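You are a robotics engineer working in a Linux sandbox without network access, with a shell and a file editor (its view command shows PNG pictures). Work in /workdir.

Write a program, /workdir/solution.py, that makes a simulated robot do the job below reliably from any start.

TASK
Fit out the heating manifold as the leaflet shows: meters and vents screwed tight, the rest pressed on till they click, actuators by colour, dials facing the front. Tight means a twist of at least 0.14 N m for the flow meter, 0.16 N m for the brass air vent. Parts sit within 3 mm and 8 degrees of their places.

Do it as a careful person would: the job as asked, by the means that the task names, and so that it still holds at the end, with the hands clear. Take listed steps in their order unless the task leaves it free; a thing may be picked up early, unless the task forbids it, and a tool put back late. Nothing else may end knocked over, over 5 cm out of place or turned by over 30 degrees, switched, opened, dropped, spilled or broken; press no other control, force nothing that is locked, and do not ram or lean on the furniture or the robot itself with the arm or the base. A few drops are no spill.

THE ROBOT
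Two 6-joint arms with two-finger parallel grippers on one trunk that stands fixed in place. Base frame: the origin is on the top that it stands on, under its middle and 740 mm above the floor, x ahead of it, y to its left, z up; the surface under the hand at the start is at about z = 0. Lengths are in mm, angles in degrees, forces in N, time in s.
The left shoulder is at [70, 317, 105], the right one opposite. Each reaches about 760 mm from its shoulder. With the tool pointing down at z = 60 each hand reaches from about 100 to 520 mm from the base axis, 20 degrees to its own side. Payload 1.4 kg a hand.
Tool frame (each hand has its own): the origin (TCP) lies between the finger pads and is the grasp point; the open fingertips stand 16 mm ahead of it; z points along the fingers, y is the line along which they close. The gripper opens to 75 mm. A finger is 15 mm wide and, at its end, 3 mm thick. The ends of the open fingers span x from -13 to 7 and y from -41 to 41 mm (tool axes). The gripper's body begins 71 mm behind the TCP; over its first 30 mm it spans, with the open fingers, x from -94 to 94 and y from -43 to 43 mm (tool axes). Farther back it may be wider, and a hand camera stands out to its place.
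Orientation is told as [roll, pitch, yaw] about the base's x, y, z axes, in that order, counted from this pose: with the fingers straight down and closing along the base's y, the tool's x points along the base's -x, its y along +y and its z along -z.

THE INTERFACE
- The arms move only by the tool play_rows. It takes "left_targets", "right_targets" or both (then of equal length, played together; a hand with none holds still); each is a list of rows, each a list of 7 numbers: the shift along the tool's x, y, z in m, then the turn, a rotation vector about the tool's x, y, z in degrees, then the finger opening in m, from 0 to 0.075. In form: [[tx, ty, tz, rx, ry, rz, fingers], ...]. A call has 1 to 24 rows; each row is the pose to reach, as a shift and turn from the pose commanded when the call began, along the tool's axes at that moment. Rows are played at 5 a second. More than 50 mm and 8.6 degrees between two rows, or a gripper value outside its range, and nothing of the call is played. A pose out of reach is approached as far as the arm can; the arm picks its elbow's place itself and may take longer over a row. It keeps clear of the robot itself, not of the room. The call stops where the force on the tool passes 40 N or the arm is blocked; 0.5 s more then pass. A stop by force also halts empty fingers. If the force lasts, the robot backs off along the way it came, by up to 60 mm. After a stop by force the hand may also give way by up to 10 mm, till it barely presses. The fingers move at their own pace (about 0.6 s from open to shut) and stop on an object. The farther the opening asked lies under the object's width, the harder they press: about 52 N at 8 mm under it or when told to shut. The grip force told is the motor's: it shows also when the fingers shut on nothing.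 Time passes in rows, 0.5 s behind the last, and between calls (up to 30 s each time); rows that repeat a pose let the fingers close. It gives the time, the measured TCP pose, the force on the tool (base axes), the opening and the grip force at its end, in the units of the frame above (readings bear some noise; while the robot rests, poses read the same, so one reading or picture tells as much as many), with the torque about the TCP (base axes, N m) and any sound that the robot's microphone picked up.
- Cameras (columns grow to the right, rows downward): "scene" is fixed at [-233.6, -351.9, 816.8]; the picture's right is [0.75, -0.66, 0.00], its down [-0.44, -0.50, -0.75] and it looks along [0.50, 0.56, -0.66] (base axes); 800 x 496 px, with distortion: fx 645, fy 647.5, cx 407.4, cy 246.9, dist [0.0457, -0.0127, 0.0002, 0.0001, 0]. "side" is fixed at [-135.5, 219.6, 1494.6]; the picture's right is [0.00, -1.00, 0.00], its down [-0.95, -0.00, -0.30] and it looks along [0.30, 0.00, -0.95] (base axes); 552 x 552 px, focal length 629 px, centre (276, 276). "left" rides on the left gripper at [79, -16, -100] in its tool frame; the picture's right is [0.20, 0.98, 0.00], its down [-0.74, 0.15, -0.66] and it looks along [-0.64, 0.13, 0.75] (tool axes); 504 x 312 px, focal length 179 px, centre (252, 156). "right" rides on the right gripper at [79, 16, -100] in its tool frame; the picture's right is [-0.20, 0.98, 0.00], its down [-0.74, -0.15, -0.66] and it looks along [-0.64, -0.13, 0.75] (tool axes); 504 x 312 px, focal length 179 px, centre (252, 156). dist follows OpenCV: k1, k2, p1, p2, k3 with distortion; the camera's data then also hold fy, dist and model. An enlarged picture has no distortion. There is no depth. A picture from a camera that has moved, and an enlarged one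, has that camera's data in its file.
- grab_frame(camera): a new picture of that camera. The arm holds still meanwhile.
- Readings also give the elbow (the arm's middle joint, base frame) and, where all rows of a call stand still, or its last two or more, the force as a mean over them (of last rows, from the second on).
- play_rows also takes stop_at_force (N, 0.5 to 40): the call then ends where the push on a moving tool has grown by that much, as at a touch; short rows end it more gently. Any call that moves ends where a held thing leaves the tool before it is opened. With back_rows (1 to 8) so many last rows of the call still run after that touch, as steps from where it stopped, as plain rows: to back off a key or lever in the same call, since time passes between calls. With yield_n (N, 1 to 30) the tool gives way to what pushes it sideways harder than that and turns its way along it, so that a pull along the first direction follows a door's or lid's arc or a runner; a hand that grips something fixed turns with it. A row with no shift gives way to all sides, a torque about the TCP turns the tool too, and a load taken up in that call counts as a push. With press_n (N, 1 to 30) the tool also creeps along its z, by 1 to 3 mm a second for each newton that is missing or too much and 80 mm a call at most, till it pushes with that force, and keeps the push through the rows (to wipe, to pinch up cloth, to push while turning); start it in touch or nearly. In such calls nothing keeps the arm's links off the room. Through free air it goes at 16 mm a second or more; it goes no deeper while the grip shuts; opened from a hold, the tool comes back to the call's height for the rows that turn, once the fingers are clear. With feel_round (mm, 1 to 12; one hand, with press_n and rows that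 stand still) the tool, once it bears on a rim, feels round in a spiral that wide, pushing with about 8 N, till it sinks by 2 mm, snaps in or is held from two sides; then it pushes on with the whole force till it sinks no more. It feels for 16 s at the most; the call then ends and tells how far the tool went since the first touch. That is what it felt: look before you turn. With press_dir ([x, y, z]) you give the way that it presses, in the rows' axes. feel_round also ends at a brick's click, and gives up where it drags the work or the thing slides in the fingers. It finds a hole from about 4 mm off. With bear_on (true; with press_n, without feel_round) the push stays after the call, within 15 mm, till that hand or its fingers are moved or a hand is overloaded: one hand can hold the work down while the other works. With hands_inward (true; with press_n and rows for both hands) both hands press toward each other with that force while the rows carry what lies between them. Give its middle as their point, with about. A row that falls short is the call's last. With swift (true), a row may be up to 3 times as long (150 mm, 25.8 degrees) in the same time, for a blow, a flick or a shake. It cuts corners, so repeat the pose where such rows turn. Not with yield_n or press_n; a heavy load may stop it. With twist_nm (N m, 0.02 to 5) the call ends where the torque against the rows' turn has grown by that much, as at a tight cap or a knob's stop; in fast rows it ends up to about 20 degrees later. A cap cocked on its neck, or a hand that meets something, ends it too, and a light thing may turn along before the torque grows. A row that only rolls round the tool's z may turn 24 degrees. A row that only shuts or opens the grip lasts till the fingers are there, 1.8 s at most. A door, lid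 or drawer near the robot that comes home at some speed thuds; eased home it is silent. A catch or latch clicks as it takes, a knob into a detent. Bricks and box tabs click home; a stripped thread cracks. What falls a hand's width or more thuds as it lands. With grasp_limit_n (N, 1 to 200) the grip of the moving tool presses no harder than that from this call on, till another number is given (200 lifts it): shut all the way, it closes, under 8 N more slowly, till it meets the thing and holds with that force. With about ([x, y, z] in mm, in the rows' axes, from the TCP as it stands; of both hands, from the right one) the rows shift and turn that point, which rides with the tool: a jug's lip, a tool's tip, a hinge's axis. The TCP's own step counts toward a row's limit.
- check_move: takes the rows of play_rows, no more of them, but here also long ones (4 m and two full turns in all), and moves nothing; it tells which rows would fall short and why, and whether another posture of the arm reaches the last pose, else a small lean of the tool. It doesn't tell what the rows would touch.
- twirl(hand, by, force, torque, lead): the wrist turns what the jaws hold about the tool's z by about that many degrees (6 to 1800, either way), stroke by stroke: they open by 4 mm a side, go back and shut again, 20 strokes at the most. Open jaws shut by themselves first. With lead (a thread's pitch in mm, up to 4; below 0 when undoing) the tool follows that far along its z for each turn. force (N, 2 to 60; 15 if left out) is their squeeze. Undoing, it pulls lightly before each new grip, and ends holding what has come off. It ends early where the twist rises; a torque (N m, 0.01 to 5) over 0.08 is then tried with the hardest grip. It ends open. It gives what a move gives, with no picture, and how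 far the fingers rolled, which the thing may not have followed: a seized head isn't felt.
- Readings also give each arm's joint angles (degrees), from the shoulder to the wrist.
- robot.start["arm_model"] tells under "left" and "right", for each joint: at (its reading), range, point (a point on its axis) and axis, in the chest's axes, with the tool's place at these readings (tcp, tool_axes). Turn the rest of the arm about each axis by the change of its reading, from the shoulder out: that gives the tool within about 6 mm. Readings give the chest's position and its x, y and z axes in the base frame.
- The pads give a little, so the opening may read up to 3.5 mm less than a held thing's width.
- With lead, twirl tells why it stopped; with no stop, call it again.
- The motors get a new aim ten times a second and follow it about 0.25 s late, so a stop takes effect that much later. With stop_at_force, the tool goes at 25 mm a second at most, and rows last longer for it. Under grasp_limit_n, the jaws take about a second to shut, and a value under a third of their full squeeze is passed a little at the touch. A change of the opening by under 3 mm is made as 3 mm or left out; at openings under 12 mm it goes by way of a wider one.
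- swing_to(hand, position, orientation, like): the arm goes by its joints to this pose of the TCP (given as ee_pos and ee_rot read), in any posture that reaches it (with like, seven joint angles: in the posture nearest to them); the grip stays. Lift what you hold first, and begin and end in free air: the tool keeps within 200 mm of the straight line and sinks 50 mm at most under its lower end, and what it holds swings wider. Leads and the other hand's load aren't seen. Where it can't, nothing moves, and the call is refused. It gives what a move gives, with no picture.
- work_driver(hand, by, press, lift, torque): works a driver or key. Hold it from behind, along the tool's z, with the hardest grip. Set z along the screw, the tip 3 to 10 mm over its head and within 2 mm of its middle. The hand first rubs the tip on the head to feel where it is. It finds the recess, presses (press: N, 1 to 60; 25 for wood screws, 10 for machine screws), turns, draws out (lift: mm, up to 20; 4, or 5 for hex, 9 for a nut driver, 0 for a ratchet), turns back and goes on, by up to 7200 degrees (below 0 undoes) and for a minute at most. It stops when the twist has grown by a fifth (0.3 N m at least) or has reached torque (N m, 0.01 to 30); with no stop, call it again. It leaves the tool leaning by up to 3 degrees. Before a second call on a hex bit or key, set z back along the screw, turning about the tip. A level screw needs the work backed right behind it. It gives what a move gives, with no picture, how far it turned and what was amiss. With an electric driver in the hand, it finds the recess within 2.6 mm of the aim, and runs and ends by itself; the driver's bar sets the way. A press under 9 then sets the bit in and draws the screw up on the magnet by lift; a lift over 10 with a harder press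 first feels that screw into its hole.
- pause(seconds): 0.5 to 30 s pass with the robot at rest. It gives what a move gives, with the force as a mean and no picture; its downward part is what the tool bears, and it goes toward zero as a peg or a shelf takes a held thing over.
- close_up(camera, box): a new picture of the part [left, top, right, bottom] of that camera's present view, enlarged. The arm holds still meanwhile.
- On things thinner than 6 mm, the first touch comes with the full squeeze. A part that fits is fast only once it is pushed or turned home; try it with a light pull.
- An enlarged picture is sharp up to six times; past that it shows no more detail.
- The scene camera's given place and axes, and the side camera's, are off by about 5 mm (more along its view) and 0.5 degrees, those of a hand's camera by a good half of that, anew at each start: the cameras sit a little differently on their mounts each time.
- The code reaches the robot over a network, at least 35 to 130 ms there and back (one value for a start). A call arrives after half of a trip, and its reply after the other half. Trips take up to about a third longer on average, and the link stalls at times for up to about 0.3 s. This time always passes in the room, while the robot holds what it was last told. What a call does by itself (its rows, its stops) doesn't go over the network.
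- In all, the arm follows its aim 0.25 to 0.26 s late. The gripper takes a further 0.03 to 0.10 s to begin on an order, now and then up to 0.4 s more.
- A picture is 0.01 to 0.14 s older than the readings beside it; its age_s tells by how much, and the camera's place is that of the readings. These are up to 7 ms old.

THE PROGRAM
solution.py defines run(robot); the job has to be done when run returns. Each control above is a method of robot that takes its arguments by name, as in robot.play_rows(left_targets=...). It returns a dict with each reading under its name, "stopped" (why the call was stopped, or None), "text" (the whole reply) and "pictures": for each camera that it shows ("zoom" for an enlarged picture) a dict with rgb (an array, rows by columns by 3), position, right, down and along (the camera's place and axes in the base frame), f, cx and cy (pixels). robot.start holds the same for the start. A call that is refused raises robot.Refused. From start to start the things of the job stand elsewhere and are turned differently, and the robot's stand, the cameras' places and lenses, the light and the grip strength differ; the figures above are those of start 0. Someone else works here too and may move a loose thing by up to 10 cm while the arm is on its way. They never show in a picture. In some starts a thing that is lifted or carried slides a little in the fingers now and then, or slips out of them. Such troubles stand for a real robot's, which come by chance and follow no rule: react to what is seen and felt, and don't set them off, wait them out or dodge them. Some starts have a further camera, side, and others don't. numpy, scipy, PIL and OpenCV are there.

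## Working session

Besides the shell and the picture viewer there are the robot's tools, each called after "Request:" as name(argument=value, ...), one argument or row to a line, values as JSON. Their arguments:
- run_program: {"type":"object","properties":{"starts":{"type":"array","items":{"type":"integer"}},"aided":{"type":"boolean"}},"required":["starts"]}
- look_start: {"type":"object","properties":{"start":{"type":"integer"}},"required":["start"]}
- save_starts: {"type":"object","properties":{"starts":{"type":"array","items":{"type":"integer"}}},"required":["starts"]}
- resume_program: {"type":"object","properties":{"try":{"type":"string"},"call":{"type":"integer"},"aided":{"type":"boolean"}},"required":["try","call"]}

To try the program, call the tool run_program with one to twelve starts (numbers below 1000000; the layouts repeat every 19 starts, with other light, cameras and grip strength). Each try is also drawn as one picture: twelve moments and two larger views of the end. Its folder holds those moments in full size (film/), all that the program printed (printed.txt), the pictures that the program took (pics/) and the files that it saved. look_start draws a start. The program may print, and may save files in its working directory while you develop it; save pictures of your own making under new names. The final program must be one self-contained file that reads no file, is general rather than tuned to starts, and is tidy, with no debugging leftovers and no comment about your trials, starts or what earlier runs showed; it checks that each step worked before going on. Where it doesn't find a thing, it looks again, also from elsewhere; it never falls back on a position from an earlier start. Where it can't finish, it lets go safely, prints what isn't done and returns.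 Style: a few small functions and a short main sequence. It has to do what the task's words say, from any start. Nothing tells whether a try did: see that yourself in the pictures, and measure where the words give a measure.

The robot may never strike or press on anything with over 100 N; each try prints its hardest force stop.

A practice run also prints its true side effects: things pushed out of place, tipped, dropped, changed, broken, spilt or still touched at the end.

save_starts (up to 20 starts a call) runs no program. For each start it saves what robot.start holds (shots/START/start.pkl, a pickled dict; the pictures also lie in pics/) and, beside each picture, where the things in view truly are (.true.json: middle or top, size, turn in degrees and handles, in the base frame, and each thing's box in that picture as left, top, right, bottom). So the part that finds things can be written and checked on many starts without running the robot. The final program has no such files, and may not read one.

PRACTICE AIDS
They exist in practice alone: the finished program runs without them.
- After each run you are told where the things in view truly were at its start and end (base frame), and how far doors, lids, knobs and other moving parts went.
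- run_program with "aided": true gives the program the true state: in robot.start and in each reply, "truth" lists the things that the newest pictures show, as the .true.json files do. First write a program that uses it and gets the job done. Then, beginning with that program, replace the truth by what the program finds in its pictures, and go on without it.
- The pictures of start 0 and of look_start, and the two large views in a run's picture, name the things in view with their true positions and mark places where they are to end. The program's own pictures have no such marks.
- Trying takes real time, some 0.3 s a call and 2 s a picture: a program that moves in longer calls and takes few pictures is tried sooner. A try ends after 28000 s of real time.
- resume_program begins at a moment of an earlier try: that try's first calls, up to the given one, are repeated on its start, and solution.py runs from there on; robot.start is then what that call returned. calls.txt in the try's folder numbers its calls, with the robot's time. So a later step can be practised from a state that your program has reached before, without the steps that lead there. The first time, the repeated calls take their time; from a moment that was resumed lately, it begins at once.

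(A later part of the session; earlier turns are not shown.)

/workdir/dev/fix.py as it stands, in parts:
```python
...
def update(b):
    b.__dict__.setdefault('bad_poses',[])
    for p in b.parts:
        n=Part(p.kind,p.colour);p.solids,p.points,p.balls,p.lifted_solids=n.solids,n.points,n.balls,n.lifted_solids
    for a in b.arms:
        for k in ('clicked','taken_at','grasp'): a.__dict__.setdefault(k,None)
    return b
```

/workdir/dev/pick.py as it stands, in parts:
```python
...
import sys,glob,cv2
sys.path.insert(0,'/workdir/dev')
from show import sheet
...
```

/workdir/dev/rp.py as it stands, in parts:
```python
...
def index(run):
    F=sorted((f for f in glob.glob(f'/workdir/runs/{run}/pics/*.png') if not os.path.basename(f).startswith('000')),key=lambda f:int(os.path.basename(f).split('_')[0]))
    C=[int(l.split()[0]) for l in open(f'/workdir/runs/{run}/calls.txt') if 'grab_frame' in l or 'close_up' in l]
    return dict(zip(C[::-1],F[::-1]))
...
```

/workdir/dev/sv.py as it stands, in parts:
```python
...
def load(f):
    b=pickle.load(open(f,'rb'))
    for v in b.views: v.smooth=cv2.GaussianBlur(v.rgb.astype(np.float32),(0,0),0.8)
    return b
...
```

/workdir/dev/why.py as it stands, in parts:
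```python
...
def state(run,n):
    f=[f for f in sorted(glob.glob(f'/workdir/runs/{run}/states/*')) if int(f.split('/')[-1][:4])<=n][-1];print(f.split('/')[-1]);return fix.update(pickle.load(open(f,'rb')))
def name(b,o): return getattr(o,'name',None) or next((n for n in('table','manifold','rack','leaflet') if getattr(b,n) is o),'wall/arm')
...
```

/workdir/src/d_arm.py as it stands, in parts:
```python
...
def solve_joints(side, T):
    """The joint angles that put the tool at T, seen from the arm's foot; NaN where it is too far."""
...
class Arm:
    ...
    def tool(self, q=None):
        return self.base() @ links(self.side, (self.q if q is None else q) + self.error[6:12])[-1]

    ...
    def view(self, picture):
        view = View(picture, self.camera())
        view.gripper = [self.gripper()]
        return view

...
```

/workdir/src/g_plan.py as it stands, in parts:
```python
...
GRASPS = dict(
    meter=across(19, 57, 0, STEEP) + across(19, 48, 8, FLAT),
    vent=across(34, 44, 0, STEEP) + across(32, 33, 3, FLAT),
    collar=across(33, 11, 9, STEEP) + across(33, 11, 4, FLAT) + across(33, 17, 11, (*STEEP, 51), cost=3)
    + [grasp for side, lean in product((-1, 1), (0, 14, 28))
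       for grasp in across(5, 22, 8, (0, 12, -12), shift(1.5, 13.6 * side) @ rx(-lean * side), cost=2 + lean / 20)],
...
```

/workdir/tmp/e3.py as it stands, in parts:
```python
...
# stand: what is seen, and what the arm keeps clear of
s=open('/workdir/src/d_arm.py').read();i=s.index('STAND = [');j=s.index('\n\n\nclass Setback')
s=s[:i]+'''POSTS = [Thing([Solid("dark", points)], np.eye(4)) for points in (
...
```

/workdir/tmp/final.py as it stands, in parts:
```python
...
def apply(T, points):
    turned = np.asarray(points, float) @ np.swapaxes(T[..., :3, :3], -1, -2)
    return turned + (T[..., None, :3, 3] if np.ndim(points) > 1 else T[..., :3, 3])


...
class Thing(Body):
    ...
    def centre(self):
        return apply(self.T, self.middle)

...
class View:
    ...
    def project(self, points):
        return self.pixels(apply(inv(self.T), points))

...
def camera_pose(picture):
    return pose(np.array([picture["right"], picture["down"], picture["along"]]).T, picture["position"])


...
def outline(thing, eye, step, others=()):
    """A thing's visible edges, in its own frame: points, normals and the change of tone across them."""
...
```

```bash
cd /workdir; cp -r src old/src_ctx_$(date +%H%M); cat > dev/case.py <<'E'
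"""recorded close looks as offline cases"""
import sys;sys.path[:0]=['/workdir/src','/workdir/dev']
from h_work import *
import pickle,glob,fix,rp,dbg
dbg.STATE['loud']=False
def case(run,n):
    L=[l.split(None,1) for l in open(f'/workdir/runs/{run}/log.txt') if l.strip() and l.split()[0].isdigit()]
    f=[f for f in sorted(glob.glob(f'/workdir/runs/{run}/states/*')) if int(f.split('/')[-1][:4])<n][-1]
    b=fix.update(pickle.load(open(f,'rb')))
    whole,zoom=rp.pic(run,n-1),rp.pic(run,n)
    arm=b.arms['right' in rp.index(run)[n-1].split('/')[-1]]
    arm.q=solve_joints(arm.side,inv(arm.foot)@camera_pose(whole)@inv(arm.mount));arm.local=np.eye(4)
    pk=[t for c,t in L if int(c)<=n and t.startswith('pick ')][-1]
    name=pk[5:pk.index('[')].strip();c=np.array(pk[pk.index('[')+1:pk.index(']')].split(),float);g=GRASPS[name.split()[-1]][int(pk.split()[-1])]
    part=next((a.held for a in b.arms if a.held),None) or min((p for p in b.parts if p.name==name and p.T is not None),key=lambda p:norm(p.centre()-c))
    line=next(t for c,t in L if int(c)==n and t.split()[0] in('inspect','held'))
    arm.width=g.width-1 if line.startswith('held') else min(75,g.width+(0 if g.by_wall else 4)+14)
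    arm.grasp=g
    if line.startswith('held'):
        if not arm.held: arm.held,arm.hold=part,inv(g.tool)
        part.T=arm.tool()@arm.hold
    arm.look=lambda:arm.view(whole);arm.zoom=lambda *a:arm.view(zoom)
    return b,arm,part,line
def drawn(view,things,others=()):
    im=view.rgb.copy()
    for t in things:
        P,N,E=outline(t,view.T[:3,3],2,[*others,*view.gripper])
        for u in view.project(apply(t.T,P)):
            if abs(u).max()<2000: cv2.circle(im,tuple(((u-0.5)*16).astype(int).tolist()),16,(0,255,255),-1,cv2.LINE_AA,4)
    return im[::-1,::-1]
E
for r in runs/04[345]_*; do grep -H -E "  (inspect|held) " $r/log.txt | awk '{s=($0~/held/)?$0:$0; for(i=1;i<=NF;i++) if($i ~ /^-?[0-9]\.[0-9][0-9]$/){ if($i<0.4) print; break}}' ; done | sed 's#runs/##;s#/log.txt: *# #' | cut -c1-110
```

```text
043_start19 529   inspect collar 0.26 0.28 [-1.2  0.8  1.8] [ -0.   -0.  -11.2]
043_start19 559   inspect collar 0.21 0.37 [-2.5  7.6 -0.9] [  0.    0.  -23.5]
043_start19 569   inspect collar 0.10 0.36 [-5.7 -7.9  1.9] [-0.  -0.  22.9]
043_start19 573   inspect collar 0.16 0.59 [-7.7 -7.5  0.9] [-0. -0.  3.]
043_start19 583   inspect collar 0.19 0.57 [-1.  -8.1  1.8] [ -0.   -0.  -17.6]
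043_start19 587   inspect collar 0.13 0.29 [ -4.2 -10.6  -0.6] [ 0.   0.  12.7]
043_start19 599   inspect collar 0.03 -0.36 [15.3 -0.5 -0.3] [ 0.  0. 22.]
043_start19 603   inspect collar 0.03 -0.50 [13.7  2.4 -0. ] [-0. -0. 11.]
043_start19 613   inspect collar 0.23 0.32 [ 15.  -10.1  -0.8] [ 0.   0.  -4.9]
043_start19 617   inspect collar 0.19 0.33 [ 15.9 -10.3  -1.5] [0.  0.  1.2]
043_start19 627   inspect collar 0.05 -0.38 [ -5.4 -11.6  -0.5] [  0.    0.  -19.1]
043_start19 631   inspect collar 0.03 -0.37 [ -2.2 -11.2   0.1] [ -0.   -0.  -22.5]
043_start19 641   inspect collar 0.04 -0.66 [ 12.3 -11.1  -0.1] [-0.   0.  10.2]
043_start19 645   inspect collar 0.02 -0.73 [ 11.5 -12.6   0. ] [ 0.  -0.  18.5]
043_start19 655   inspect collar 0.04 -0.16 [-13.2 -10.7   0.2] [ -0.   -0.  -19.9]
043_start19 659   inspect collar 0.02 -0.28 [-13.6  -9.8   0.3] [ -0.   -0.  -19.2]
043_start19 669   inspect collar 0.00 -0.98 [-1.7 -2.4 -0.1] [  0.   -0.  -10.2]
043_start19 673   inspect collar 0.00 -0.97 [ 0.5  0.4 -0.1] [  0.    0.  -19.1]
043_start19 683   inspect collar 0.09 -0.63 [ 8.8 -6.  -0.4] [ 0.  -0.  14.7]
043_start19 687   inspect collar 0.00 -0.61 [11.7 -7.  -0.3] [-0.   0.  20.2]
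043_start19 697   inspect collar 0.00 -0.94 [-8.3  7.9 -0.1] [-0.  -0.  13.9]
043_start19 701   inspect collar 0.00 -0.96 [ 6.1 -2.1 -0. ] [ -0.  -0. -20.]
043_start19 711   inspect collar 0.02 -0.65 [  9.8 -13.4  -0.1] [ 0.  -0.  14.4]
043_start19 715   inspect collar 0.00 -0.75 [ 11.4 -12.7  -0. ] [ 0.  -0.  19.8]
043_start19 725   inspect collar 0.00 -0.98 [ 0.  -0.5 -0.1] [ 0.  -0.  11.5]
043_start19 730   inspect collar 0.00 -0.97 [-0.9  0.1 -0.3] [  0.    0.  -21.6]
043_start19 740   inspect collar 0.00 -0.95 [ 2.6 -0.2  0.2] [ 0.   0.  20.4]
043_start19 745   inspect collar 0.00 -0.97 [-2.8  2.2 -0. ] [  0.   -0.  -20.8]
043_start19 755   inspect collar 0.00 -0.66 [ 11.8 -11.8  -0.1] [ 0.   0.  20.5]
043_start19 759   inspect collar 0.00 -0.70 [ 9.2 -8.5  0. ] [-0.   0.   8.6]
043_start19 769   inspect collar 0.00 -0.95 [-11.   -0.2   0.3] [ -0.   -0.  -20.9]
043_start19 773   inspect collar 0.00 -0.97 [-0.1  0.5  0.3] [ -0.   -0.  -20.8]
043_start19 785   inspect collar 0.04 -0.92 [10.3  0.1 -0.7] [-0.  -0.  19.4]
043_start19 789   inspect collar 0.00 -0.98 [-2.4 -2.2  0. ] [  0.    0.  -20.3]
043_start19 799   inspect collar 0.00 -0.62 [11.6 -8.6 -0.2] [ 0.  -0.  19.7]
043_start19 803   inspect collar 0.02 -0.64 [11.1 -9.5 -0. ] [ 0.  -0.  19.1]
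043_start19 815   inspect collar 0.00 -0.98 [-0.2 -0.5 -0. ] [-0.  -0.   5.2]
043_start19 819   inspect collar 0.00 -0.98 [1.9 0.1 0. ] [-0.  -0.  10.4]
043_start19 829   inspect collar 0.00 -0.98 [-0.2 -1.2 -0.1] [  0.    0.  -20.2]
043_start19 833   inspect collar 0.00 -0.97 [-6.  -6.1 -0. ] [  0.    0.  -20.4]
043_start19 843   inspect collar 0.00 -0.68 [12.1 -5.9  0.1] [  0.    0.  -19.6]
043_start19 847   inspect collar 0.02 -0.61 [10.9 -7.  -0.1] [-0.   0.  19.5]
043_start19 857   inspect collar 0.00 -0.98 [-0.5 -0.2 -0. ] [-0. -0.  5.]
043_start19 861   inspect collar 0.00 -0.98 [ 1.9  0.  -0.1] [ 0.   0.  10.9]
043_start19 871   inspect collar 0.00 -0.98 [-0.5  0.3  0. ] [  0.    0.  -19.8]
043_start19 875   inspect collar 0.00 -0.96 [6.5 0.4 0.2] [ 0.   0.  -0.9]
043_start19 885   inspect collar 0.01 -0.91 [  2.7 -11.3   0.1] [ -0.  -0. -18.]
043_start19 889   inspect collar 0.00 -0.73 [ 11.5 -12.   -0.1] [ 0.   0.  -5.1]
043_start19 899   inspect collar 0.00 -0.94 [-8.5  5.7 -0. ] [ -0.   -0.  -20.7]
043_start19 903   inspect collar 0.00 -0.95 [-3.9  2.5  0. ] [-0.   0.  15.4]
043_start19 913   inspect collar 0.00 -0.96 [-10.    7.8   0. ] [-0.  -0.  14.9]
043_start19 917   inspect collar 0.00 -0.97 [-0.5  0.1 -0.1] [0.  0.  4.1]
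043_start19 927   inspect collar 0.03 -0.93 [  0.4 -11.4   0.1] [  0.    0.  -13.5]
043_start19 931   inspect collar 0.00 -0.74 [ 11.4 -12.    0.1] [ -0.   -0.  -19.2]
043_start19 941   inspect collar 0.00 -0.96 [-5.4 -4.   0.1] [ -0.   -0.  -20.3]
043_start19 945   inspect collar 0.00 -0.96 [-2.2  2.2 -0.1] [ 0.   0.  15.5]
043_start19 957   inspect collar 0.00 -0.97 [ 4.2 -2.1 -0. ] [-0.   0.   4.3]
043_start19 961   inspect collar 0.00 -0.97 [ 6.2 -1.6 -0. ] [ -0.    0.  -21.3]
043_start19 971   inspect collar 0.00 -0.76 [13.   1.7 -0.2] [ -0.   -0.  -21.3]
043_start19 975   inspect collar 0.00 -0.79 [12.  -6.1 -0.1] [ 0.   0.  -9.3]
043_start19 985   inspect collar 0.00 -0.96 [-3.6 -2.1 -0.1] [-0. -0. 10.]
043_start19 989   inspect collar 0.00 -0.96 [-0.   0.2  0. ] [ -0.   -0.  -21.8]
043_start19 999   inspect collar 0.00 -0.97 [-2.3  0.4  0.1] [-0.  -0.  -0.7]
043_start19 1003   inspect collar 0.00 -0.96 [-4.3 -2.2 -0. ] [  0.    0.  -20.7]
043_start19 1015   inspect collar 0.00 -0.77 [12.4 -0.2 -0. ] [-0.  -0.  14.5]
043_start19 1019   inspect collar 0.00 -0.96 [-0.2  8.5  0.1] [ -0.   0. -20.]
043_start19 1029   inspect collar 0.06 -0.17 [  5.8 -12.1  -0.1] [-0.  -0.   6.2]
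043_start19 1033   inspect collar 0.09 -0.16 [  5.8 -12.2   0.3] [-0.  -0.   1.4]
043_start19 1043   inspect collar 0.00 -0.96 [-8.6  8.6  0.1] [ 0.   0.  14.9]
043_start19 1047   inspect collar 0.00 -0.97 [ 0.1 -0.1 -0. ] [ -0.   -0.  -14.6]
043_start19 1057   inspect collar 0.04 -0.24 [10.  12.1  0.2] [-0.  -0.  14.2]
043_start19 1061   inspect collar 0.10 -0.28 [11.9 14.8  0.1] [-0.  -0.  13.8]
043_start19 1071   inspect collar 0.00 -0.94 [-9.9  8.  -0. ] [ 0.  -0.  10.4]
043_start19 1075   inspect collar 0.00 -0.94 [-10.    8.5   0. ] [-0.  -0.  15.3]
043_start19 1085   inspect collar 0.07 -0.44 [ -7.8 -11.    0.3] [ 0.  0. -2.]
043_start19 1089   inspect collar 0.07 -0.49 [ -5.2 -10.2   0.1] [ 0.   0.  -7.9]
043_start19 1099   inspect collar 0.00 -0.96 [-6.8  6.9  0.1] [ 0.   0.  10.2]
043_start19 1103   inspect collar 0.00 -0.97 [ 8.2  2.  -0.1] [ -0.   -0.  -21.1]
043_start19 1113   inspect collar 0.00 -0.96 [-12.7   2.2   0.1] [  0.    0.  -20.3]
043_start19 1117   inspect collar 0.00 -0.96 [ 0.9 -0.3 -0.1] [  0.    0.  -20.7]
043_start19 1127   inspect collar 0.00 -0.94 [ 1.8 -0.3 -0.1] [  0.   -0.  -20.5]
043_start19 1131   inspect collar 0.00 -0.94 [ 5.1  0.4 -0.1] [ -0.    0.  -20.8]
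043_start19 1141   inspect collar 0.00 -0.96 [-8.1 10.4  0.1] [-0.  -0.  14.4]
043_start19 1145   inspect collar 0.00 -0.97 [5.9 0.1 0.1] [  0.   -0.  -20.8]
043_start19 1155   inspect collar 0.01 -0.78 [10.2 -7.  -0.2] [ -0.    0.  -22.7]
043_start19 1159   inspect collar 0.00 -0.76 [11.9 -5.3  0.1] [ -0.   -0.  -15.2]
043_start19 1169   inspect collar 0.01 -0.57 [  8.8 -12.3   0.1] [ 0.   0.  17.3]
043_start19 1173   inspect collar 0.02 -0.58 [ 12.4 -13.   -0. ] [-0.  -0.  19.5]
043_start19 1183   inspect collar 0.00 -0.97 [ 2.3  0.5 -0. ] [0. 0. 5.]
043_start19 1187   inspect collar 0.00 -0.97 [-0.4  0.2  0.1] [ -0.   -0.  -21.1]
043_start19 1197   inspect collar 0.03 -0.89 [10.4 -9.9 -0.1] [ -0.   -0.  -19.4]
043_start19 1201   inspect collar 0.01 -0.92 [  4.8 -12.    0.1] [ -0.   -0.  -21.1]
043_start19 1213   inspect collar 0.01 -0.47 [ 10.  -13.5   0.3] [  0.    0.  -19.8]
043_start19 1218   inspect collar 0.00 -0.95 [ 8.6  0.1 -0.1] [ -0.   -0.  -20.4]
043_start19 1228   inspect collar 0.00 -0.96 [ 4.4 -0.6 -0.2] [0.  0.  9.5]
043_start19 1233   inspect collar 0.00 -0.97 [-2.4  2.  -0.1] [-0.  -0.  20.1]
043_start19 1243   inspect collar 0.01 -0.93 [ 3.5 -0.4 -0.3] [  0.    0.  -11.1]
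043_start19 1248   inspect collar 0.00 -0.97 [-0.2 -0.3 -0. ] [  0.    0.  -20.6]
043_start19 1258   inspect collar 0.02 -0.68 [10.3 -7.  -0. ] [ 0.  -0.  -0.1]
043_start19 1262   inspect collar 0.00 -0.87 [ 12.1 -11.4   0.2] [-0.  -0.  -4.8]
043_start19 1272   inspect collar 0.00 -0.96 [ 8.1 -2.4 -0.1] [ -0.   -0.  -19.5]
043_start19 1277   inspect collar 0.00 -0.97 [-4.1  2.  -0.1] [ 0.   0.  -4.8]
043_start19 1287   inspect collar 0.01 -0.92 [ 3.8 -3.9 -0.1] [ -0.   -0.  -16.3]
043_start19 1292   inspect collar 0.05 -0.92 [ 13.  -12.8   0. ] [-0.   0.  -2.8]
043_start19 1302   inspect collar 0.02 -0.64 [  6.  -12.8   0.2] [ -0.   -0.  -19.6]
043_start19 1306   inspect collar 0.00 -0.60 [  4.9 -13.8  -0. ] [ 0.   0.  13.8]
043_start19 1316   inspect collar 0.00 -0.96 [9.5 0.3 0.1] [  0.    0.  -19.8]
043_start19 1321   inspect collar 0.00 -0.97 [-5.4 -0.2  0.2] [-0. -0. 21.]
043_start19 1331   inspect collar 0.01 -0.92 [ 3.6  2.1 -0.2] [  0.    0.  -15.6]
043_start19 1336   inspect collar 0.00 -0.96 [ 4.6 -2.1 -0.2] [0.  0.  4.4]
043_start19 1346   inspect collar 0.26 -0.09 [ 13.8 -13.9  -0.3] [  0.   -0.  -10.3]
043_start19 1350   inspect collar 0.02 -0.64 [  7.7 -12.6  -0.1] [-0.   0.  19.5]
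043_start19 1360   inspect collar 0.00 -0.97 [-4.5  2.1 -0. ] [0.  0.  5.9]
043_start19 1364   inspect collar 0.00 -0.97 [-0.4 -0.  -0.2] [ -0.   -0.  -19.8]
043_start19 1374   inspect collar 0.04 -0.91 [ 10.4 -10.3  -0.6] [ 0.  -0.  19.5]
043_start19 1378   inspect collar 0.00 -0.97 [-2.4  0.4  0. ] [ -0.   -0.  -19.5]
043_start19 1388   inspect collar 0.00 -0.94 [-2.5  6.5  0. ] [0.  0.  9.4]
043_start19 1392   inspect collar 0.00 -0.86 [ 11.8 -11.2   0.1] [  0.    0.  -20.8]
043_start19 1402   inspect collar 0.00 -0.96 [ 3.8  3.6 -0.1] [ -0.    0.  -19.9]
043_start19 1406   inspect collar 0.00 -0.96 [2.3 0.2 0.1] [  0.   0. -21.]
043_start19 1416   inspect collar 0.00 -0.97 [-6.3  4.1  0. ] [0.  0.  4.7]
043_start19 1420   inspect collar 0.00 -0.97 [-1.8  2.1 -0. ] [ -0.  -0. -20.]
043_start19 1432   inspect collar 0.02 -0.61 [11.7 -4.6 -0.2] [ 0.  -0.  20.6]
043_start19 1436   inspect collar 0.02 -0.63 [ 11.7 -11.   -0.2] [ 0.  -0.  18.9]
043_start19 1446   inspect collar 0.00 -0.95 [4.3 0.2 0. ] [ -0.    0.  -19.4]
043_start19 1450   inspect collar 0.00 -0.96 [-5.4 -2.2 -0.2] [ -0.   -0.  -20.3]
043_start19 1460   inspect collar 0.00 -0.95 [-4.5  6.1  0. ] [-0.  -0.  15.5]
043_start19 1464   inspect collar 0.00 -0.94 [-4.1 -0.4 -0.2] [ 0.   0.  19.9]
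043_start19 1474   inspect collar 0.00 -0.96 [-6.1  6.   0. ] [-0.  -0.   5.2]
043_start19 1478   inspect collar 0.00 -0.97 [ 4.6 -0.2 -0.1] [  0.    0.  -20.4]
043_start19 1488   inspect collar 0.02 -0.77 [ 12.1 -12.8  -0. ] [-0.  -0.  -8.1]
043_start19 1492   inspect collar 0.00 -0.75 [12.4 -6.8 -0.2] [-0.  -0.   4.8]
043_start19 1502   inspect collar 0.00 -0.94 [-2.5  2.1 -0.1] [  0.  -0. -20.]
043_start19 1506   inspect collar 0.00 -0.95 [-0.1  0.5  0.1] [-0.  -0.  14.7]
043_start19 1516   inspect collar 0.00 -0.96 [-4.4  4.6 -0. ] [ 0.   0.  13.9]
043_start19 1520   inspect collar 0.00 -0.97 [-0.5  0.3 -0.2] [ -0.   -0.  -19.3]
043_start19 1530   inspect collar 0.02 -0.85 [11.4 -7.3 -0.1] [-0.  -0.  14.2]
043_start19 1534   inspect collar 0.01 -0.93 [ 4.2 -6.5 -0.4] [ -0.   -0.  -18.9]
043_start19 1544   inspect collar 0.02 -0.58 [  6.9 -12.7   0.1] [-0.  -0.   5.8]
043_start19 1549   inspect collar 0.00 -0.96 [ 7.6 -2.1 -0. ] [ -0.   -0.  -21.5]
043_start19 1559   inspect collar 0.00 -0.97 [ 4.5 -0.3 -0.1] [-0.  -0.  10.1]
043_start19 1563   inspect collar 0.00 -0.97 [ 5.2 -1.5  0.1] [ -0.   -0.  -20.9]
043_start19 1573   inspect collar 0.00 -0.68 [11.6 -8.5 -0.1] [  0.    0.  -21.3]
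043_start19 1577   inspect collar 0.00 -0.96 [-3.7  0.2 -0. ] [-0.  -0.   5.1]
043_start19 1587   inspect collar 0.00 -0.95 [-4.3  3.8 -0. ] [  0.    0.  -20.9]
043_start19 1591   inspect collar 0.00 -0.97 [ 0.2 -0.1 -0. ] [ 0.   0.  15.5]
043_start19 1601   inspect collar 0.00 -0.97 [-1.7 -0.  -0.1] [ 0.   0.  10.6]
043_start19 1605   inspect collar 0.00 -0.97 [-0.5 -0.6  0.1] [-0.  -0.  -4.7]
043_start19 1615   inspect collar 0.00 -0.96 [-5.1  5.9 -0.2] [ 0.   0.  -0.5]
043_start19 1619   inspect collar 0.00 -0.97 [-6.8 -2.8 -0.1] [ -0.  -0. -20.]
043_start19 1629   inspect collar 0.06 -0.18 [ -1.3 -11.4   0.1] [ 0.  -0.  20.2]
043_start19 1633   inspect collar 0.10 -0.14 [ -0.9 -13.3   0.1] [0.  0.  6.1]
043_start19 1643   inspect collar 0.00 -0.96 [ 6.6 -1.8 -0.1] [ 0.   0.  10.2]
043_start19 1647   inspect collar 0.00 -0.97 [-0.7 -0.   0.1] [  0.    0.  -14.5]
043_start19 1657   inspect collar 0.00 -0.97 [-5.4  4.1 -0.2] [ 0.   0.  -5.4]
043_start19 1661   inspect collar 0.00 -0.96 [-8.1  5.8  0. ] [ -0.   -0.  -20.6]
043_start19 1671   inspect collar 0.05 -0.68 [ 10.9 -10.2  -0.4] [ 0.   0.  13.5]
043_start19 1675   inspect collar 0.00 -0.87 [11.4 -7.9 -0. ] [ 0.   0.  20.2]
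043_start19 1685   inspect collar 0.00 -0.96 [-2.3 -3.1 -0. ] [  0.    0.  -19.8]
043_start19 1689   inspect collar 0.00 -0.97 [-0.7  0.1  0.1] [ 0.   0.  15.7]
043_start19 1699   inspect collar 0.00 -0.97 [-5.7  4.1 -0.2] [0. 0. 0.]
043_start19 1703   inspect collar 0.00 -0.96 [-8.3  3.8  0. ] [  0.  -0. -21.]
043_start19 1713   inspect collar 0.00 -0.69 [  9.  -12.4   0.1] [-0. -0. 10.]
043_start19 1717   inspect collar 0.00 -0.78 [  1.9 -10.9  -0.1] [-0.   0.  14.4]
043_start19 1727   inspect collar 0.00 -0.98 [ 0.   0.4 -0. ] [ 0.  0. 15.]
043_start19 1731   inspect collar 0.00 -0.97 [-0.5 -0.2 -0.1] [0.  0.  0.5]
043_start19 1741   inspect collar 0.00 -0.96 [ 1.8 -0.1 -0. ] [  0.   -0.  -21.1]
043_start19 1745   inspect collar 0.00 -0.97 [-2.5  0.   0.1] [ -0.   -0.  -19.8]
043_start19 1755   inspect collar 0.02 -0.77 [ 12.2 -12.3  -0. ] [ -0.  -0. -19.]
043_start19 1759   inspect collar 0.04 -0.79 [ 12.9 -11.3   0. ] [-0.   0.  10.6]
043_start19 1769   inspect collar 0.00 -0.96 [4.  2.5 0.1] [ -0.   -0.  -20.3]
043_start19 1773   inspect collar 0.00 -0.96 [ 4.1  2.2 -0.1] [  0.   -0.  -19.7]
043_start19 1783   inspect collar 0.00 -0.97 [-4.   4.1  0. ] [-0.  -0.   4.4]
043_start19 1787   inspect collar 0.00 -0.97 [-0.1 -0.7 -0.1] [  0.   -0.  -19.8]
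043_start19 1799   inspect collar 0.02 -0.60 [ 11.7 -11.2  -0.1] [ 0.   0.  19.7]
043_start19 1803   inspect collar 0.04 -0.63 [ 11.4 -10.   -0.2] [ 0.  -0.  20.4]
043_start19 1813   inspect collar 0.00 -0.97 [ 3.7 -2.2 -0. ] [ 0.  -0.   9.2]
043_start19 1817   inspect collar 0.00 -0.95 [-6.5 -1.8  0.2] [-0.  -0.  15.4]
043_start19 1827   inspect collar 0.00 -0.96 [-9.6  7.8 -0.1] [-0.   0.   5.1]
043_start19 1831   inspect collar 0.00 -0.97 [-3.9  0.1  0.1] [  0.    0.  -20.1]
043_start19 1841   inspect collar 0.01 -0.88 [  5.3 -12.8   0. ] [ -0.   -0.  -11.2]
043_start19 1845   inspect collar 0.00 -0.66 [10.9  4.8  0.5] [-0. -0. 23.]
043_start19 1855   inspect collar 0.00 -0.95 [-3.4 -0.3 -0.4] [-0.  -0.  20.4]
043_start19 1859   inspect collar 0.00 -0.96 [-2.1  0.   0. ] [-0.  -0.  15.3]
043_start19 1869   inspect collar 0.00 -0.96 [-7.9  7.9 -0. ] [-0.  -0.  15.8]
043_start19 1873   inspect collar 0.00 -0.97 [-2.   1.5 -0.2] [ -0.   -0.  -19.8]
043_start19 1883   inspect collar 0.05 -0.84 [10.9 -5.4 -0.3] [-0.  -0.  13.6]
043_start19 1887   inspect collar 0.00 -0.96 [ 0.3  7.9 -0. ] [ -0.   -0.  -20.2]
< truncated lines 189-558 >
...   -0.  -21.4]
043_start23 700   inspect collar 0.21 0.37 [-0.5  1.6 -0.5] [-0.  -0.  21.8]
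043_start23 710   inspect collar 0.14 0.30 [-5.8 -8.6 -0.2] [  0.    0.  -20.8]
043_start23 714   inspect collar 0.17 0.33 [-10.6   1.7   1.5] [  0.   0. -20.]
043_start23 724   inspect collar 0.14 0.36 [16.6 -2.8  0.3] [ -0.   -0.  -15.4]
043_start23 728   inspect collar 0.20 0.37 [16.1 -2.3  0.3] [ -0.   -0.  -14.8]
043_start23 738   inspect collar 0.14 0.35 [-11.5  -7.4  -0.2] [0.  0.  2.3]
043_start23 742   inspect collar 0.20 0.37 [-9.7 -4.5  0.8] [  0.    0.  -21.6]
043_start23 750   inspect collar 0.00 -0.97 [12.8  3.7  0.2] [-0.   0.  20.7]
043_start23 755   inspect collar 0.03 -0.73 [-10.3  -7.2  -0.1] [0.  0.  9.1]
043_start23 765   inspect collar 0.08 -0.35 [-3.2 -4.7  0.4] [-0.  -0.  11.2]
043_start23 769   inspect collar 0.03 -0.37 [ -4.6 -11.4  -0. ] [ 0.   0.  14.9]
043_start23 779   inspect collar 0.00 -0.94 [-1.8  0.2 -0. ] [ 0.  -0.   0.6]
043_start23 784   inspect collar 0.00 -0.95 [-1.6 -2.1  0. ] [-0.  -0.  19.4]
043_start23 794   inspect collar 0.00 -0.96 [-4.2  0.2 -0.1] [ 0.  0. 20.]
043_start23 798   inspect collar 0.00 -0.95 [-5.6  4.   0. ] [-0.  -0.  21.1]
043_start23 808   inspect collar 0.00 -0.95 [ 2.5 -1.7 -0.1] [-0.  -0.  20.8]
043_start23 813   inspect collar 0.00 -0.95 [-0.6  0.2  0.1] [-0.  -0.  -0.4]
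043_start23 823   inspect collar 0.00 -0.95 [-4.2  0.5  0.1] [ 0.   0.  20.9]
043_start23 828   inspect collar 0.00 -0.96 [-5.4 -1.9  0. ] [ 0.   0.  19.4]
043_start23 838   inspect collar 0.03 -0.72 [ -0.7 -12.1  -0.1] [-0.  -0.  19.1]
043_start23 843   inspect collar 0.00 -0.97 [ 3.4  1.7 -0.1] [ 0.   0.  19.9]
043_start23 853   inspect collar 0.00 -0.96 [ 2.7 -1.6 -0. ] [ 0.   0.  20.5]
043_start23 857   inspect collar 0.00 -0.96 [ 2.6 -0.2 -0.1] [ 0.  -0.  20.7]
043_start23 867   inspect collar 0.03 -0.83 [-11.2   2.3   0.2] [-0.  -0.  14.5]
043_start23 871   inspect collar 0.00 -0.87 [-6.8  7.8  0. ] [ 0.   0.  20.3]
043_start23 881   inspect collar 0.00 -0.96 [ 6.  -1.5 -0. ] [-0.   0.  20.3]
043_start23 885   inspect collar 0.00 -0.96 [ 6.2 -0.3 -0.1] [ 0.   0.  19.5]
043_start23 897   inspect collar 0.01 -0.54 [  4.4 -12.8  -0.1] [ -0.   0. -10.]
043_start23 902   inspect collar 0.04 -0.20 [  4.6 -13.4   0.1] [ 0.  -0.  21.5]
043_start23 912   inspect collar 0.05 -0.58 [-10.8 -10.5   0.6] [ 0.   0.  15.2]
043_start23 916   inspect collar 0.06 -0.55 [-11.1 -10.1   0.5] [ 0.  -0.  14.2]
043_start23 924   inspect collar 0.08 -0.73 [ 3.5  3.3 -0.2] [  0.   -0.  -11.8]
043_start23 928   inspect collar 0.03 -0.57 [ 7.7 -0.6 -0.7] [-0.  -0.  18.6]
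043_start23 938   inspect collar 0.23 0.35 [  9.5 -17.3   0.8] [  0.   -0.  -18.3]
043_start23 942   inspect collar 0.21 0.36 [ 10.3 -16.4   0.4] [ -0.   -0.  -24.4]
043_start23 952   inspect collar 0.11 0.20 [-15.4 -13.6   0.7] [ -0.   -0.  -22.9]
043_start23 956   inspect collar 0.10 0.20 [-15.1 -14.    1. ] [ -0.    0.  -23.3]
043_start23 966   inspect collar 0.01 -0.91 [-4.7  0.9 -0.3] [-0.  -0.  -5.6]
043_start23 970   inspect collar 0.00 -0.91 [-2.4  2.5 -0.1] [ -0.   -0.  -20.3]
043_start23 980   inspect collar 0.14 0.15 [ 11.2 -14.2   0.6] [-0.  -0.   0.4]
043_start23 984   inspect collar 0.10 0.09 [ 10.5 -11.3   0.8] [-0.  -0.  14.3]
043_start23 992   inspect collar 0.06 -0.06 [-12.7 -13.6  -0.1] [ -0.   -0.  -15.3]
043_start23 996   inspect collar 0.04 -0.05 [-12.4 -14.    0.5] [  0.    0.  -17.1]
043_start23 1006   inspect collar 0.05 -0.60 [12.3 -6.   0.4] [  0.   -0.  -14.1]
043_start23 1010   inspect collar 0.00 -0.93 [-2.9  3.2 -0.2] [ 0.   0.  -6.2]
043_start23 1018   inspect collar 0.15 0.09 [  4.9 -13.4   0.4] [-0.  -0.  17.5]
043_start23 1022   inspect collar 0.03 -0.20 [ 4.7 -4.6 -0.1] [ 0.  -0.  22.8]
043_start23 1032   inspect collar 0.05 -0.18 [-11.7 -14.8   0.4] [ -0.   -0.  -12.8]
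043_start23 1037   inspect collar 0.02 -0.51 [-12.1  -7.8  -0.1] [-0.  -0.  10.3]
043_start23 1047   inspect collar 0.00 -0.98 [ 6.   0.4 -0. ] [ 0.  -0.  -0.1]
043_start23 1052   inspect collar 0.00 -0.97 [ 1.8  0.5 -0.1] [-0. -0. -6.]
043_start23 1062   inspect collar 0.00 -0.96 [10.1  1.5 -0.1] [-0.  -0.  20.1]
043_start23 1066   inspect collar 0.00 -0.97 [ 8.4 -1.9  0.1] [-0.  -0.  20.2]
043_start23 1076   inspect collar 0.00 -0.96 [ 2.3 -1.8 -0. ] [-0.  -0.  14.7]
043_start23 1081   inspect collar 0.00 -0.95 [-2.1  0.1  0. ] [ 0.   0.  -9.6]
043_start23 1091   inspect collar 0.00 -0.95 [ 4.4 -1.7  0.1] [  0.   0. -20.]
043_start23 1096   inspect collar 0.00 -0.95 [-2.   2.4  0.1] [ -0.    0.  -14.4]
043_start23 1106   inspect collar 0.00 -0.94 [ 2.4 -1.6  0.1] [-0.  -0.  20.8]
043_start23 1110   inspect collar 0.00 -0.94 [ 4.4 -5.5 -0. ] [ 0.  -0.  20.7]
043_start23 1120   inspect collar 0.00 -0.96 [-0.1 -0.1 -0.1] [-0.  -0.  20.7]
043_start23 1125   inspect collar 0.00 -0.95 [-8.6 -2.   0.1] [-0.  -0.   9.9]
043_start23 1135   inspect collar 0.00 -0.92 [3.4 0.4 0.1] [ 0.  -0.  19.7]
043_start23 1140   inspect collar 0.00 -0.95 [-9.5 -4.1  0.1] [-0.  -0.  20.7]
043_start23 1150   inspect collar 0.00 -0.95 [-0.4  2.4 -0.1] [ 0.   0.  19.8]
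043_start23 1154   inspect collar 0.00 -0.95 [-0.2  0.4 -0.1] [-0.  -0.  20.9]
043_start23 1164   inspect collar 0.00 -0.96 [-0.4 -0.4 -0.1] [ 0.  -0.  14.9]
043_start23 1168   inspect collar 0.00 -0.96 [-2.7 -0.2 -0.3] [-0.  -0.  20.6]
043_start23 1178   inspect collar 0.00 -0.94 [-8.4  0.7 -0.1] [ -0.   -0.  -20.3]
043_start23 1182   inspect collar 0.00 -0.95 [-8.7 -1.9 -0.1] [ 0.  0. 20.]
043_start23 1192   inspect collar 0.00 -0.96 [ 0.  -0.3  0. ] [ 0.   0.  -5.1]
043_start23 1196   inspect collar 0.00 -0.96 [ 9.7  3.4 -0.1] [-0.  -0.  21.6]
043_start23 1206   inspect collar 0.00 -0.96 [-0.3  0.4 -0. ] [ 0.   0.  10.6]
043_start23 1210   inspect collar 0.00 -0.96 [ 0.7 -0.4  0.1] [  0.    0.  -14.9]
043_start23 1220   inspect collar 0.00 -0.97 [12.3 -2.2  0. ] [-0.  -0.  -5.1]
043_start23 1224   inspect collar 0.00 -0.95 [-7.6 -2.   0.2] [ 0.   0.  19.7]
043_start23 1234   inspect collar 0.00 -0.93 [ 6.  -0.6  0.1] [ 0.   0.  14.5]
043_start23 1239   inspect collar 0.00 -0.97 [-4.1 -2.1 -0. ] [ 0.   0.  10.6]
043_start23 1249   inspect collar 0.00 -0.95 [-10.8   2.2   0.1] [-0.  -0.   9.1]
043_start23 1253   inspect collar 0.00 -0.95 [-10.1   3.9  -0.1] [ 0.  -0.   5.2]
043_start23 1263   inspect collar 0.00 -0.94 [ 0.3 -0.2 -0.1] [-0.   0.  -0.2]
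043_start23 1268   inspect collar 0.00 -0.96 [-7.7 -0.2  0.1] [ 0.   0.  18.3]
043_start23 1278   inspect collar 0.00 -0.95 [-2.7  1.7 -0.1] [ 0.   0.  10.2]
043_start23 1282   inspect collar 0.00 -0.94 [ 8.2  2.7 -0.1] [-0.  -0.  21.5]
043_start23 1292   inspect collar 0.00 -0.96 [-4.  -0.1  0.1] [ 0.   0.  14.3]
043_start23 1296   inspect collar 0.00 -0.97 [-0.6 -2.   0.3] [ -0.   -0.  -19.4]
043_start23 1306   inspect collar 0.00 -0.95 [-2.7 13.3  0.2] [  0.    0.  -10.5]
043_start23 1310   inspect collar 0.00 -0.95 [-12.3   4.1  -0.1] [-0.  -0.  20.6]
043_start23 1320   inspect collar 0.00 -0.95 [-4.6  1.7 -0.1] [-0.  -0.   0.6]
043_start23 1324   inspect collar 0.00 -0.95 [ 7.3  4.3 -0.1] [-0.  0. 20.]
043_start23 1334   inspect collar 0.00 -0.96 [-4.  -0.4  0. ] [-0. -0. 16.]
043_start23 1338   inspect collar 0.00 -0.96 [-2.8 -0.1 -0.1] [ 0.   0.  15.3]
043_start23 1348   inspect collar 0.00 -0.96 [ 8.6 -4.2  0.1] [0.  0.  9.5]
043_start23 1352   inspect collar 0.00 -0.95 [-12.3   6.6  -0.2] [-0.  -0.  19.6]
043_start23 1362   inspect collar 0.00 -0.95 [-2.3 -0.1 -0. ] [-0.  -0.   5.3]
043_start23 1366   inspect collar 0.00 -0.95 [9.7 6.2 0. ] [-0.  -0.  19.9]
043_start23 1376   inspect collar 0.00 -0.96 [-2.5 -0.1 -0.1] [-0.  -0.  15.4]
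043_start23 1380   inspect collar 0.00 -0.96 [-0.3 -0.7 -0. ] [-0.  -0.  14.7]
043_start23 1390   inspect collar 0.00 -0.93 [-7.9 -1.3  0. ] [ 0.   0.  19.8]
043_start23 1394   inspect collar 0.00 -0.95 [-12.   -2.5  -0.1] [-0.   0.  21.7]
043_start23 1404   inspect collar 0.00 -0.95 [-0.2 -0.3  0. ] [-0.  -0.  14.8]
043_start23 1408   inspect collar 0.00 -0.95 [11.3  4.5 -0.2] [ 0.  0. 20.]
043_start23 1418   inspect collar 0.00 -0.96 [ 0.4 -0.3  0. ] [ 0.   0.  19.6]
043_start23 1422   inspect collar 0.00 -0.97 [-2.   0.4  0. ] [-0.  -0.  20.5]
043_start23 1432   inspect collar 0.00 -0.95 [-6.   1.6  0. ] [ 0.   0.  20.5]
043_start23 1436   inspect collar 0.00 -0.94 [-6.5  4.1 -0.1] [-0.   0.  20.4]
043_start23 1446   inspect collar 0.00 -0.94 [ 9.9 -3.6 -0.1] [-0.  -0.   4.7]
043_start23 1450   inspect collar 0.00 -0.96 [ 2.4 -1.7  0. ] [ 0.  -0.  19.4]
043_start23 1460   inspect collar 0.00 -0.96 [ 4.  -2.  -0.1] [-0.  -0.  19.4]
043_start23 1464   inspect collar 0.00 -0.97 [6.7 8.6 0.4] [ 0.  0. 19.]
043_start23 1474   inspect collar 0.00 -0.95 [-2.9 -0.5 -0.2] [-0.  -0.  20.9]
043_start23 1478   inspect collar 0.00 -0.95 [-2.4 -0.1 -0.1] [-0.  -0.  19.4]
043_start23 1490   inspect collar 0.00 -0.94 [ 8.2 -0.4  0.1] [ 0.  -0.  20.9]
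043_start23 1494   inspect collar 0.00 -0.95 [-6.3 -2.1  0. ] [ 0.   0.  19.7]
043_start23 1504   inspect collar 0.00 -0.94 [-11.1  -0.1  -0.1] [ 0. -0. 20.]
043_start23 1508   inspect collar 0.00 -0.95 [-12.3   0.2  -0. ] [ 0.   0.  20.2]
043_start23 1518   inspect collar 0.00 -0.96 [0.3 0.3 0.1] [ 0.   0.  20.3]
043_start23 1522   inspect collar 0.00 -0.95 [ 0.4 -0.3  0.1] [-0.  -0.  20.3]
043_start23 1532   inspect collar 0.00 -0.95 [-1.3  0.4  0.1] [-0.  -0.  10.3]
043_start23 1536   inspect collar 0.00 -0.95 [-2.   0.2  0. ] [ 0.  -0.  19.2]
043_start23 1546   inspect collar 0.00 -0.94 [-6.3 -1.7 -0.1] [-0. -0. 21.]
043_start23 1550   inspect collar 0.00 -0.96 [-8.2  2.4  0. ] [ 0.   0.  20.8]
043_start23 1560   inspect collar 0.00 -0.96 [-6.7  1.6 -0.1] [ 0.  -0.   4.7]
043_start23 1564   inspect collar 0.00 -0.96 [ 2.  -0.1 -0. ] [-0.  -0.  19.5]
043_start23 1574   inspect collar 0.00 -0.95 [ 0. -0.  0.] [  0.    0.  -19.8]
043_start23 1578   inspect collar 0.00 -0.95 [1.  0.4 0. ] [-0.  -0.  20.2]
043_start23 1588   inspect collar 0.00 -0.94 [-3.9 -0.   0. ] [ 0.   0.  20.2]
043_start23 1592   inspect collar 0.00 -0.95 [-2.9  0.2 -0.1] [ -0.    0.  -20.1]
043_start23 1602   inspect collar 0.00 -0.95 [10.7 11.5  0. ] [ 0.   0.  20.6]
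043_start23 1606   inspect collar 0.00 -0.95 [ 8.1 -6.6  0.1] [ 0.   0.  20.3]
043_start23 1618   inspect collar 0.00 -0.95 [ 3.8 -0.6 -0.2] [-0.  -0.  20.1]
043_start23 1622   inspect collar 0.00 -0.96 [2.3 2.  0.1] [-0.  -0.  20.3]
043_start23 1632   inspect collar 0.00 -0.95 [-0.4  0.1 -0.1] [-0.   0.  21.7]
043_start23 1636   inspect collar 0.00 -0.96 [-0.4  0.6 -0.1] [-0.  -0.  20.6]
043_start23 1646   inspect collar 0.00 -0.96 [-8.3  2.  -0.1] [-0.  -0.  20.3]
043_start23 1650   inspect collar 0.00 -0.96 [ 0.8 -0.1  0.2] [-0.   0.  -5.1]
043_start23 1660   inspect collar 0.00 -0.95 [6.4 0.5 0.1] [-0.  -0.  20.6]
043_start23 1664   inspect collar 0.00 -0.97 [-8.3 -1.7 -0.2] [-0.  -0.  20.6]
043_start23 1674   inspect collar 0.00 -0.95 [-0.   0.4  0. ] [-0.  -0.  20.3]
043_start23 1678   inspect collar 0.00 -0.96 [-0.3 -0.1 -0.2] [-0.  -0.  20.1]
043_start23 1688   inspect collar 0.00 -0.97 [-8.3 -0.1 -0. ] [-0.  -0.  20.7]
043_start23 1692   inspect collar 0.00 -0.96 [1.9 2.1 0.1] [-0.   0.  -8.7]
043_start23 1702   inspect collar 0.00 -0.95 [ 8. -2.  0.] [ 0.   0.  20.9]
043_start23 2090   inspect purple actuator 0.16 -0.44 [-1.1  9.   1.2] [-0.   0.   0.4]
043_start23 2174   inspect purple actuator 0.15 0.16 [-12.9 -12.1  -0.6] [ 0.   0.  -0.4]
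043_start23 2504   inspect red handle 0.11 0.18 [ 9.7 -3.3  1. ] [ -0.    0.  -18.3]
043_start23 2524   inspect red handle 0.19 0.33 [1.9 5.4 0.4] [ -0.   -0.  -24.6]
043_start23 2535   inspect red handle 0.13 0.24 [ 1.9 -3.9 -0.5] [  0.   -0.  -17.4]
043_start23 2547   inspect red handle 0.06 0.30 [10.1  4.3 -0.2] [ 0.   0.  17.9]
043_start23 2816   inspect dial 0.00 -0.95 [ 4.2  2.1 -0.1] [-0.  -0.  13.9]
043_start23 2826   inspect dial 0.00 -0.96 [ 9.5 -0.5 -0.1] [  0.   -0.  -19.9]
043_start23 2831   inspect dial 0.01 -0.96 [ -8.3 -12.1  -0.1] [-0.  -0.  -1.1]
043_start23 3074   inspect dial 0.37 0.19 [-1.8 -0.1 -1.4] [-0.   0.1  6.5]
044_start19 889   inspect green actuator 0.00 -0.65 [-11.9  -3.3   0.3] [-0.   0.   0.1]
044_start21 621   inspect collar 0.09 0.05 [ 3.9 -7.4 -0.4] [-0.  -0.   0.2]
044_start21 732   inspect collar 0.00 -0.93 [-1.8 -0.2 -0. ] [ 0.   0.  19.2]
044_start21 768   inspect collar 0.00 -0.97 [-0.2 -0.2  0.1] [0.  0.  0.1]
044_start21 805   inspect collar 0.00 -0.96 [ 6.6 -2.4  0.1] [-0.  -0.  19.9]
044_start21 841   inspect collar 0.00 -0.96 [-0.2 -0.2  0. ] [-0. -0. 20.]
044_start21 880   inspect collar 0.14 0.15 [-2.9 14.3  3. ] [-0. -0. 25.]
044_start21 922   inspect collar 0.17 0.49 [6.9 0.2 0.1] [ 0.   0.  25.4]
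044_start22 472   inspect collar 0.00 -0.95 [-4.1  2.3  0.1] [-0.  0. -0.]
044_start24 478   inspect collar 0.00 -0.97 [-5.8  1.6 -0.1] [-0.   0.  -0.1]
045_start25 928   inspect green actuator 0.02 -0.41 [-3.6 -5.5 -0.4] [ 0.  -0.   0.3]
045_start25 969   inspect green actuator 0.10 -0.50 [-11.9  -1.3  -0.6] [-0.   0.   0.1]
045_start25 1267   held 0.19 [  1.6   0.8   6.1  -0.4 -16.5   0.4] of 0.11 0.11 0.19 -16.00
045_start25 1271   held 0.20 [ 1.6  1.3  4.7 -0.4 -9.2  0.6] of 0.15 0.15 0.20 -8.00
045_start25 1336   inspect red handle 0.36 0.73 [-0.9 -1.7 -0.7] [0.  0.  0.8]
045_start26 633   held 0.11 [-3.5 -1.3 -9.1  0.4 -0.5 -0.1] of 0.05 0.11 0.16 -12.00
045_start26 636   held 0.06 [ 0.7  0.3 -7.6  0.1 -0.1  0.1] of 0.03 0.06 0.08 -8.00
045_start26 1335   inspect dial 0.03 -0.01 [-14.4 -12.9  -0.4] [ 0.  -0.   6.3]
045_start26 1374   inspect dial 0.05 -0.52 [13.1 -5.7 -0. ] [-0.   0.   1.6]
045_start27 907   inspect yellow actuator 0.33 0.59 [-4.2  1.1  2.2] [-0.   0.   0.9]
045_start27 1001   inspect yellow actuator 0.34 0.63 [-4.8  4.5  2.5] [-0.   0.   5.4]
045_start27 1163   inspect orange actuator 0.00 -0.92 [-7.2  0.1 -0.2] [-0.   0.  -0.1]
045_start27 1229   held 0.26 [-3.2 -1.3  2.4  0.2 -1.2 -0.5] of 0.23 0.26 0.26 0.00
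045_start27 1233   held 0.27 [-3.1 -0.8  2.8  0.1 -1.2 -0.4] of 0.26 0.27 0.27 0.00
045_start27 1352   inspect dial 0.00 -0.82 [-7.1  2.2 -0.6] [ 0.   0.  -4.8]
045_start27 1373   inspect dial 0.15 0.33 [-2.8 -4.6 -0.1] [  0.   -0.  -27.7]
045_start27 1411   inspect dial 0.18 0.33 [ 3.5  4.3 -0.2] [ 0.   0.  18.7]
045_start27 1420   held 0.18 [-1.6  0.2 -0.5  0.2  2.2 -0.2] of 0.18 0.07 0.27 -20.00
045_start27 1428   held 0.25 [-2.6  0.1  0.3  0.4  1.8  0.1] of 0.16 0.25 0.30 -16.00
045_start27 1482   inspect dial 0.17 0.19 [ 1.8  1.  -0.2] [ 0.   0.  -8.3]
045_start27 1525   inspect dial 0.00 -0.83 [ 6.6 10.2 -0.1] [-0.  -0.   5.2]
045_start28 1201   held 0.20 [ 0.9  1.   2.2 -0.6 -8.5  0.7] of 0.18 0.17 0.20 -8.00
045_start28 1205   held 0.22 [  6.5   1.9  -1.2  -0.3 -20.3   0.4] of 0.15 0.07 0.22 -20.00
045_start31 669   held 0.16 [-0.3 -0.7 -8.8  0.6  0.1 -0.3] of 0.12 0.16 0.16 -4.00
045_start31 672   held 0.28 [ 0.2 -1.4 -8.5  0.3 -0.8 -0. ] of 0.11 0.28 0.21 -4.00
```

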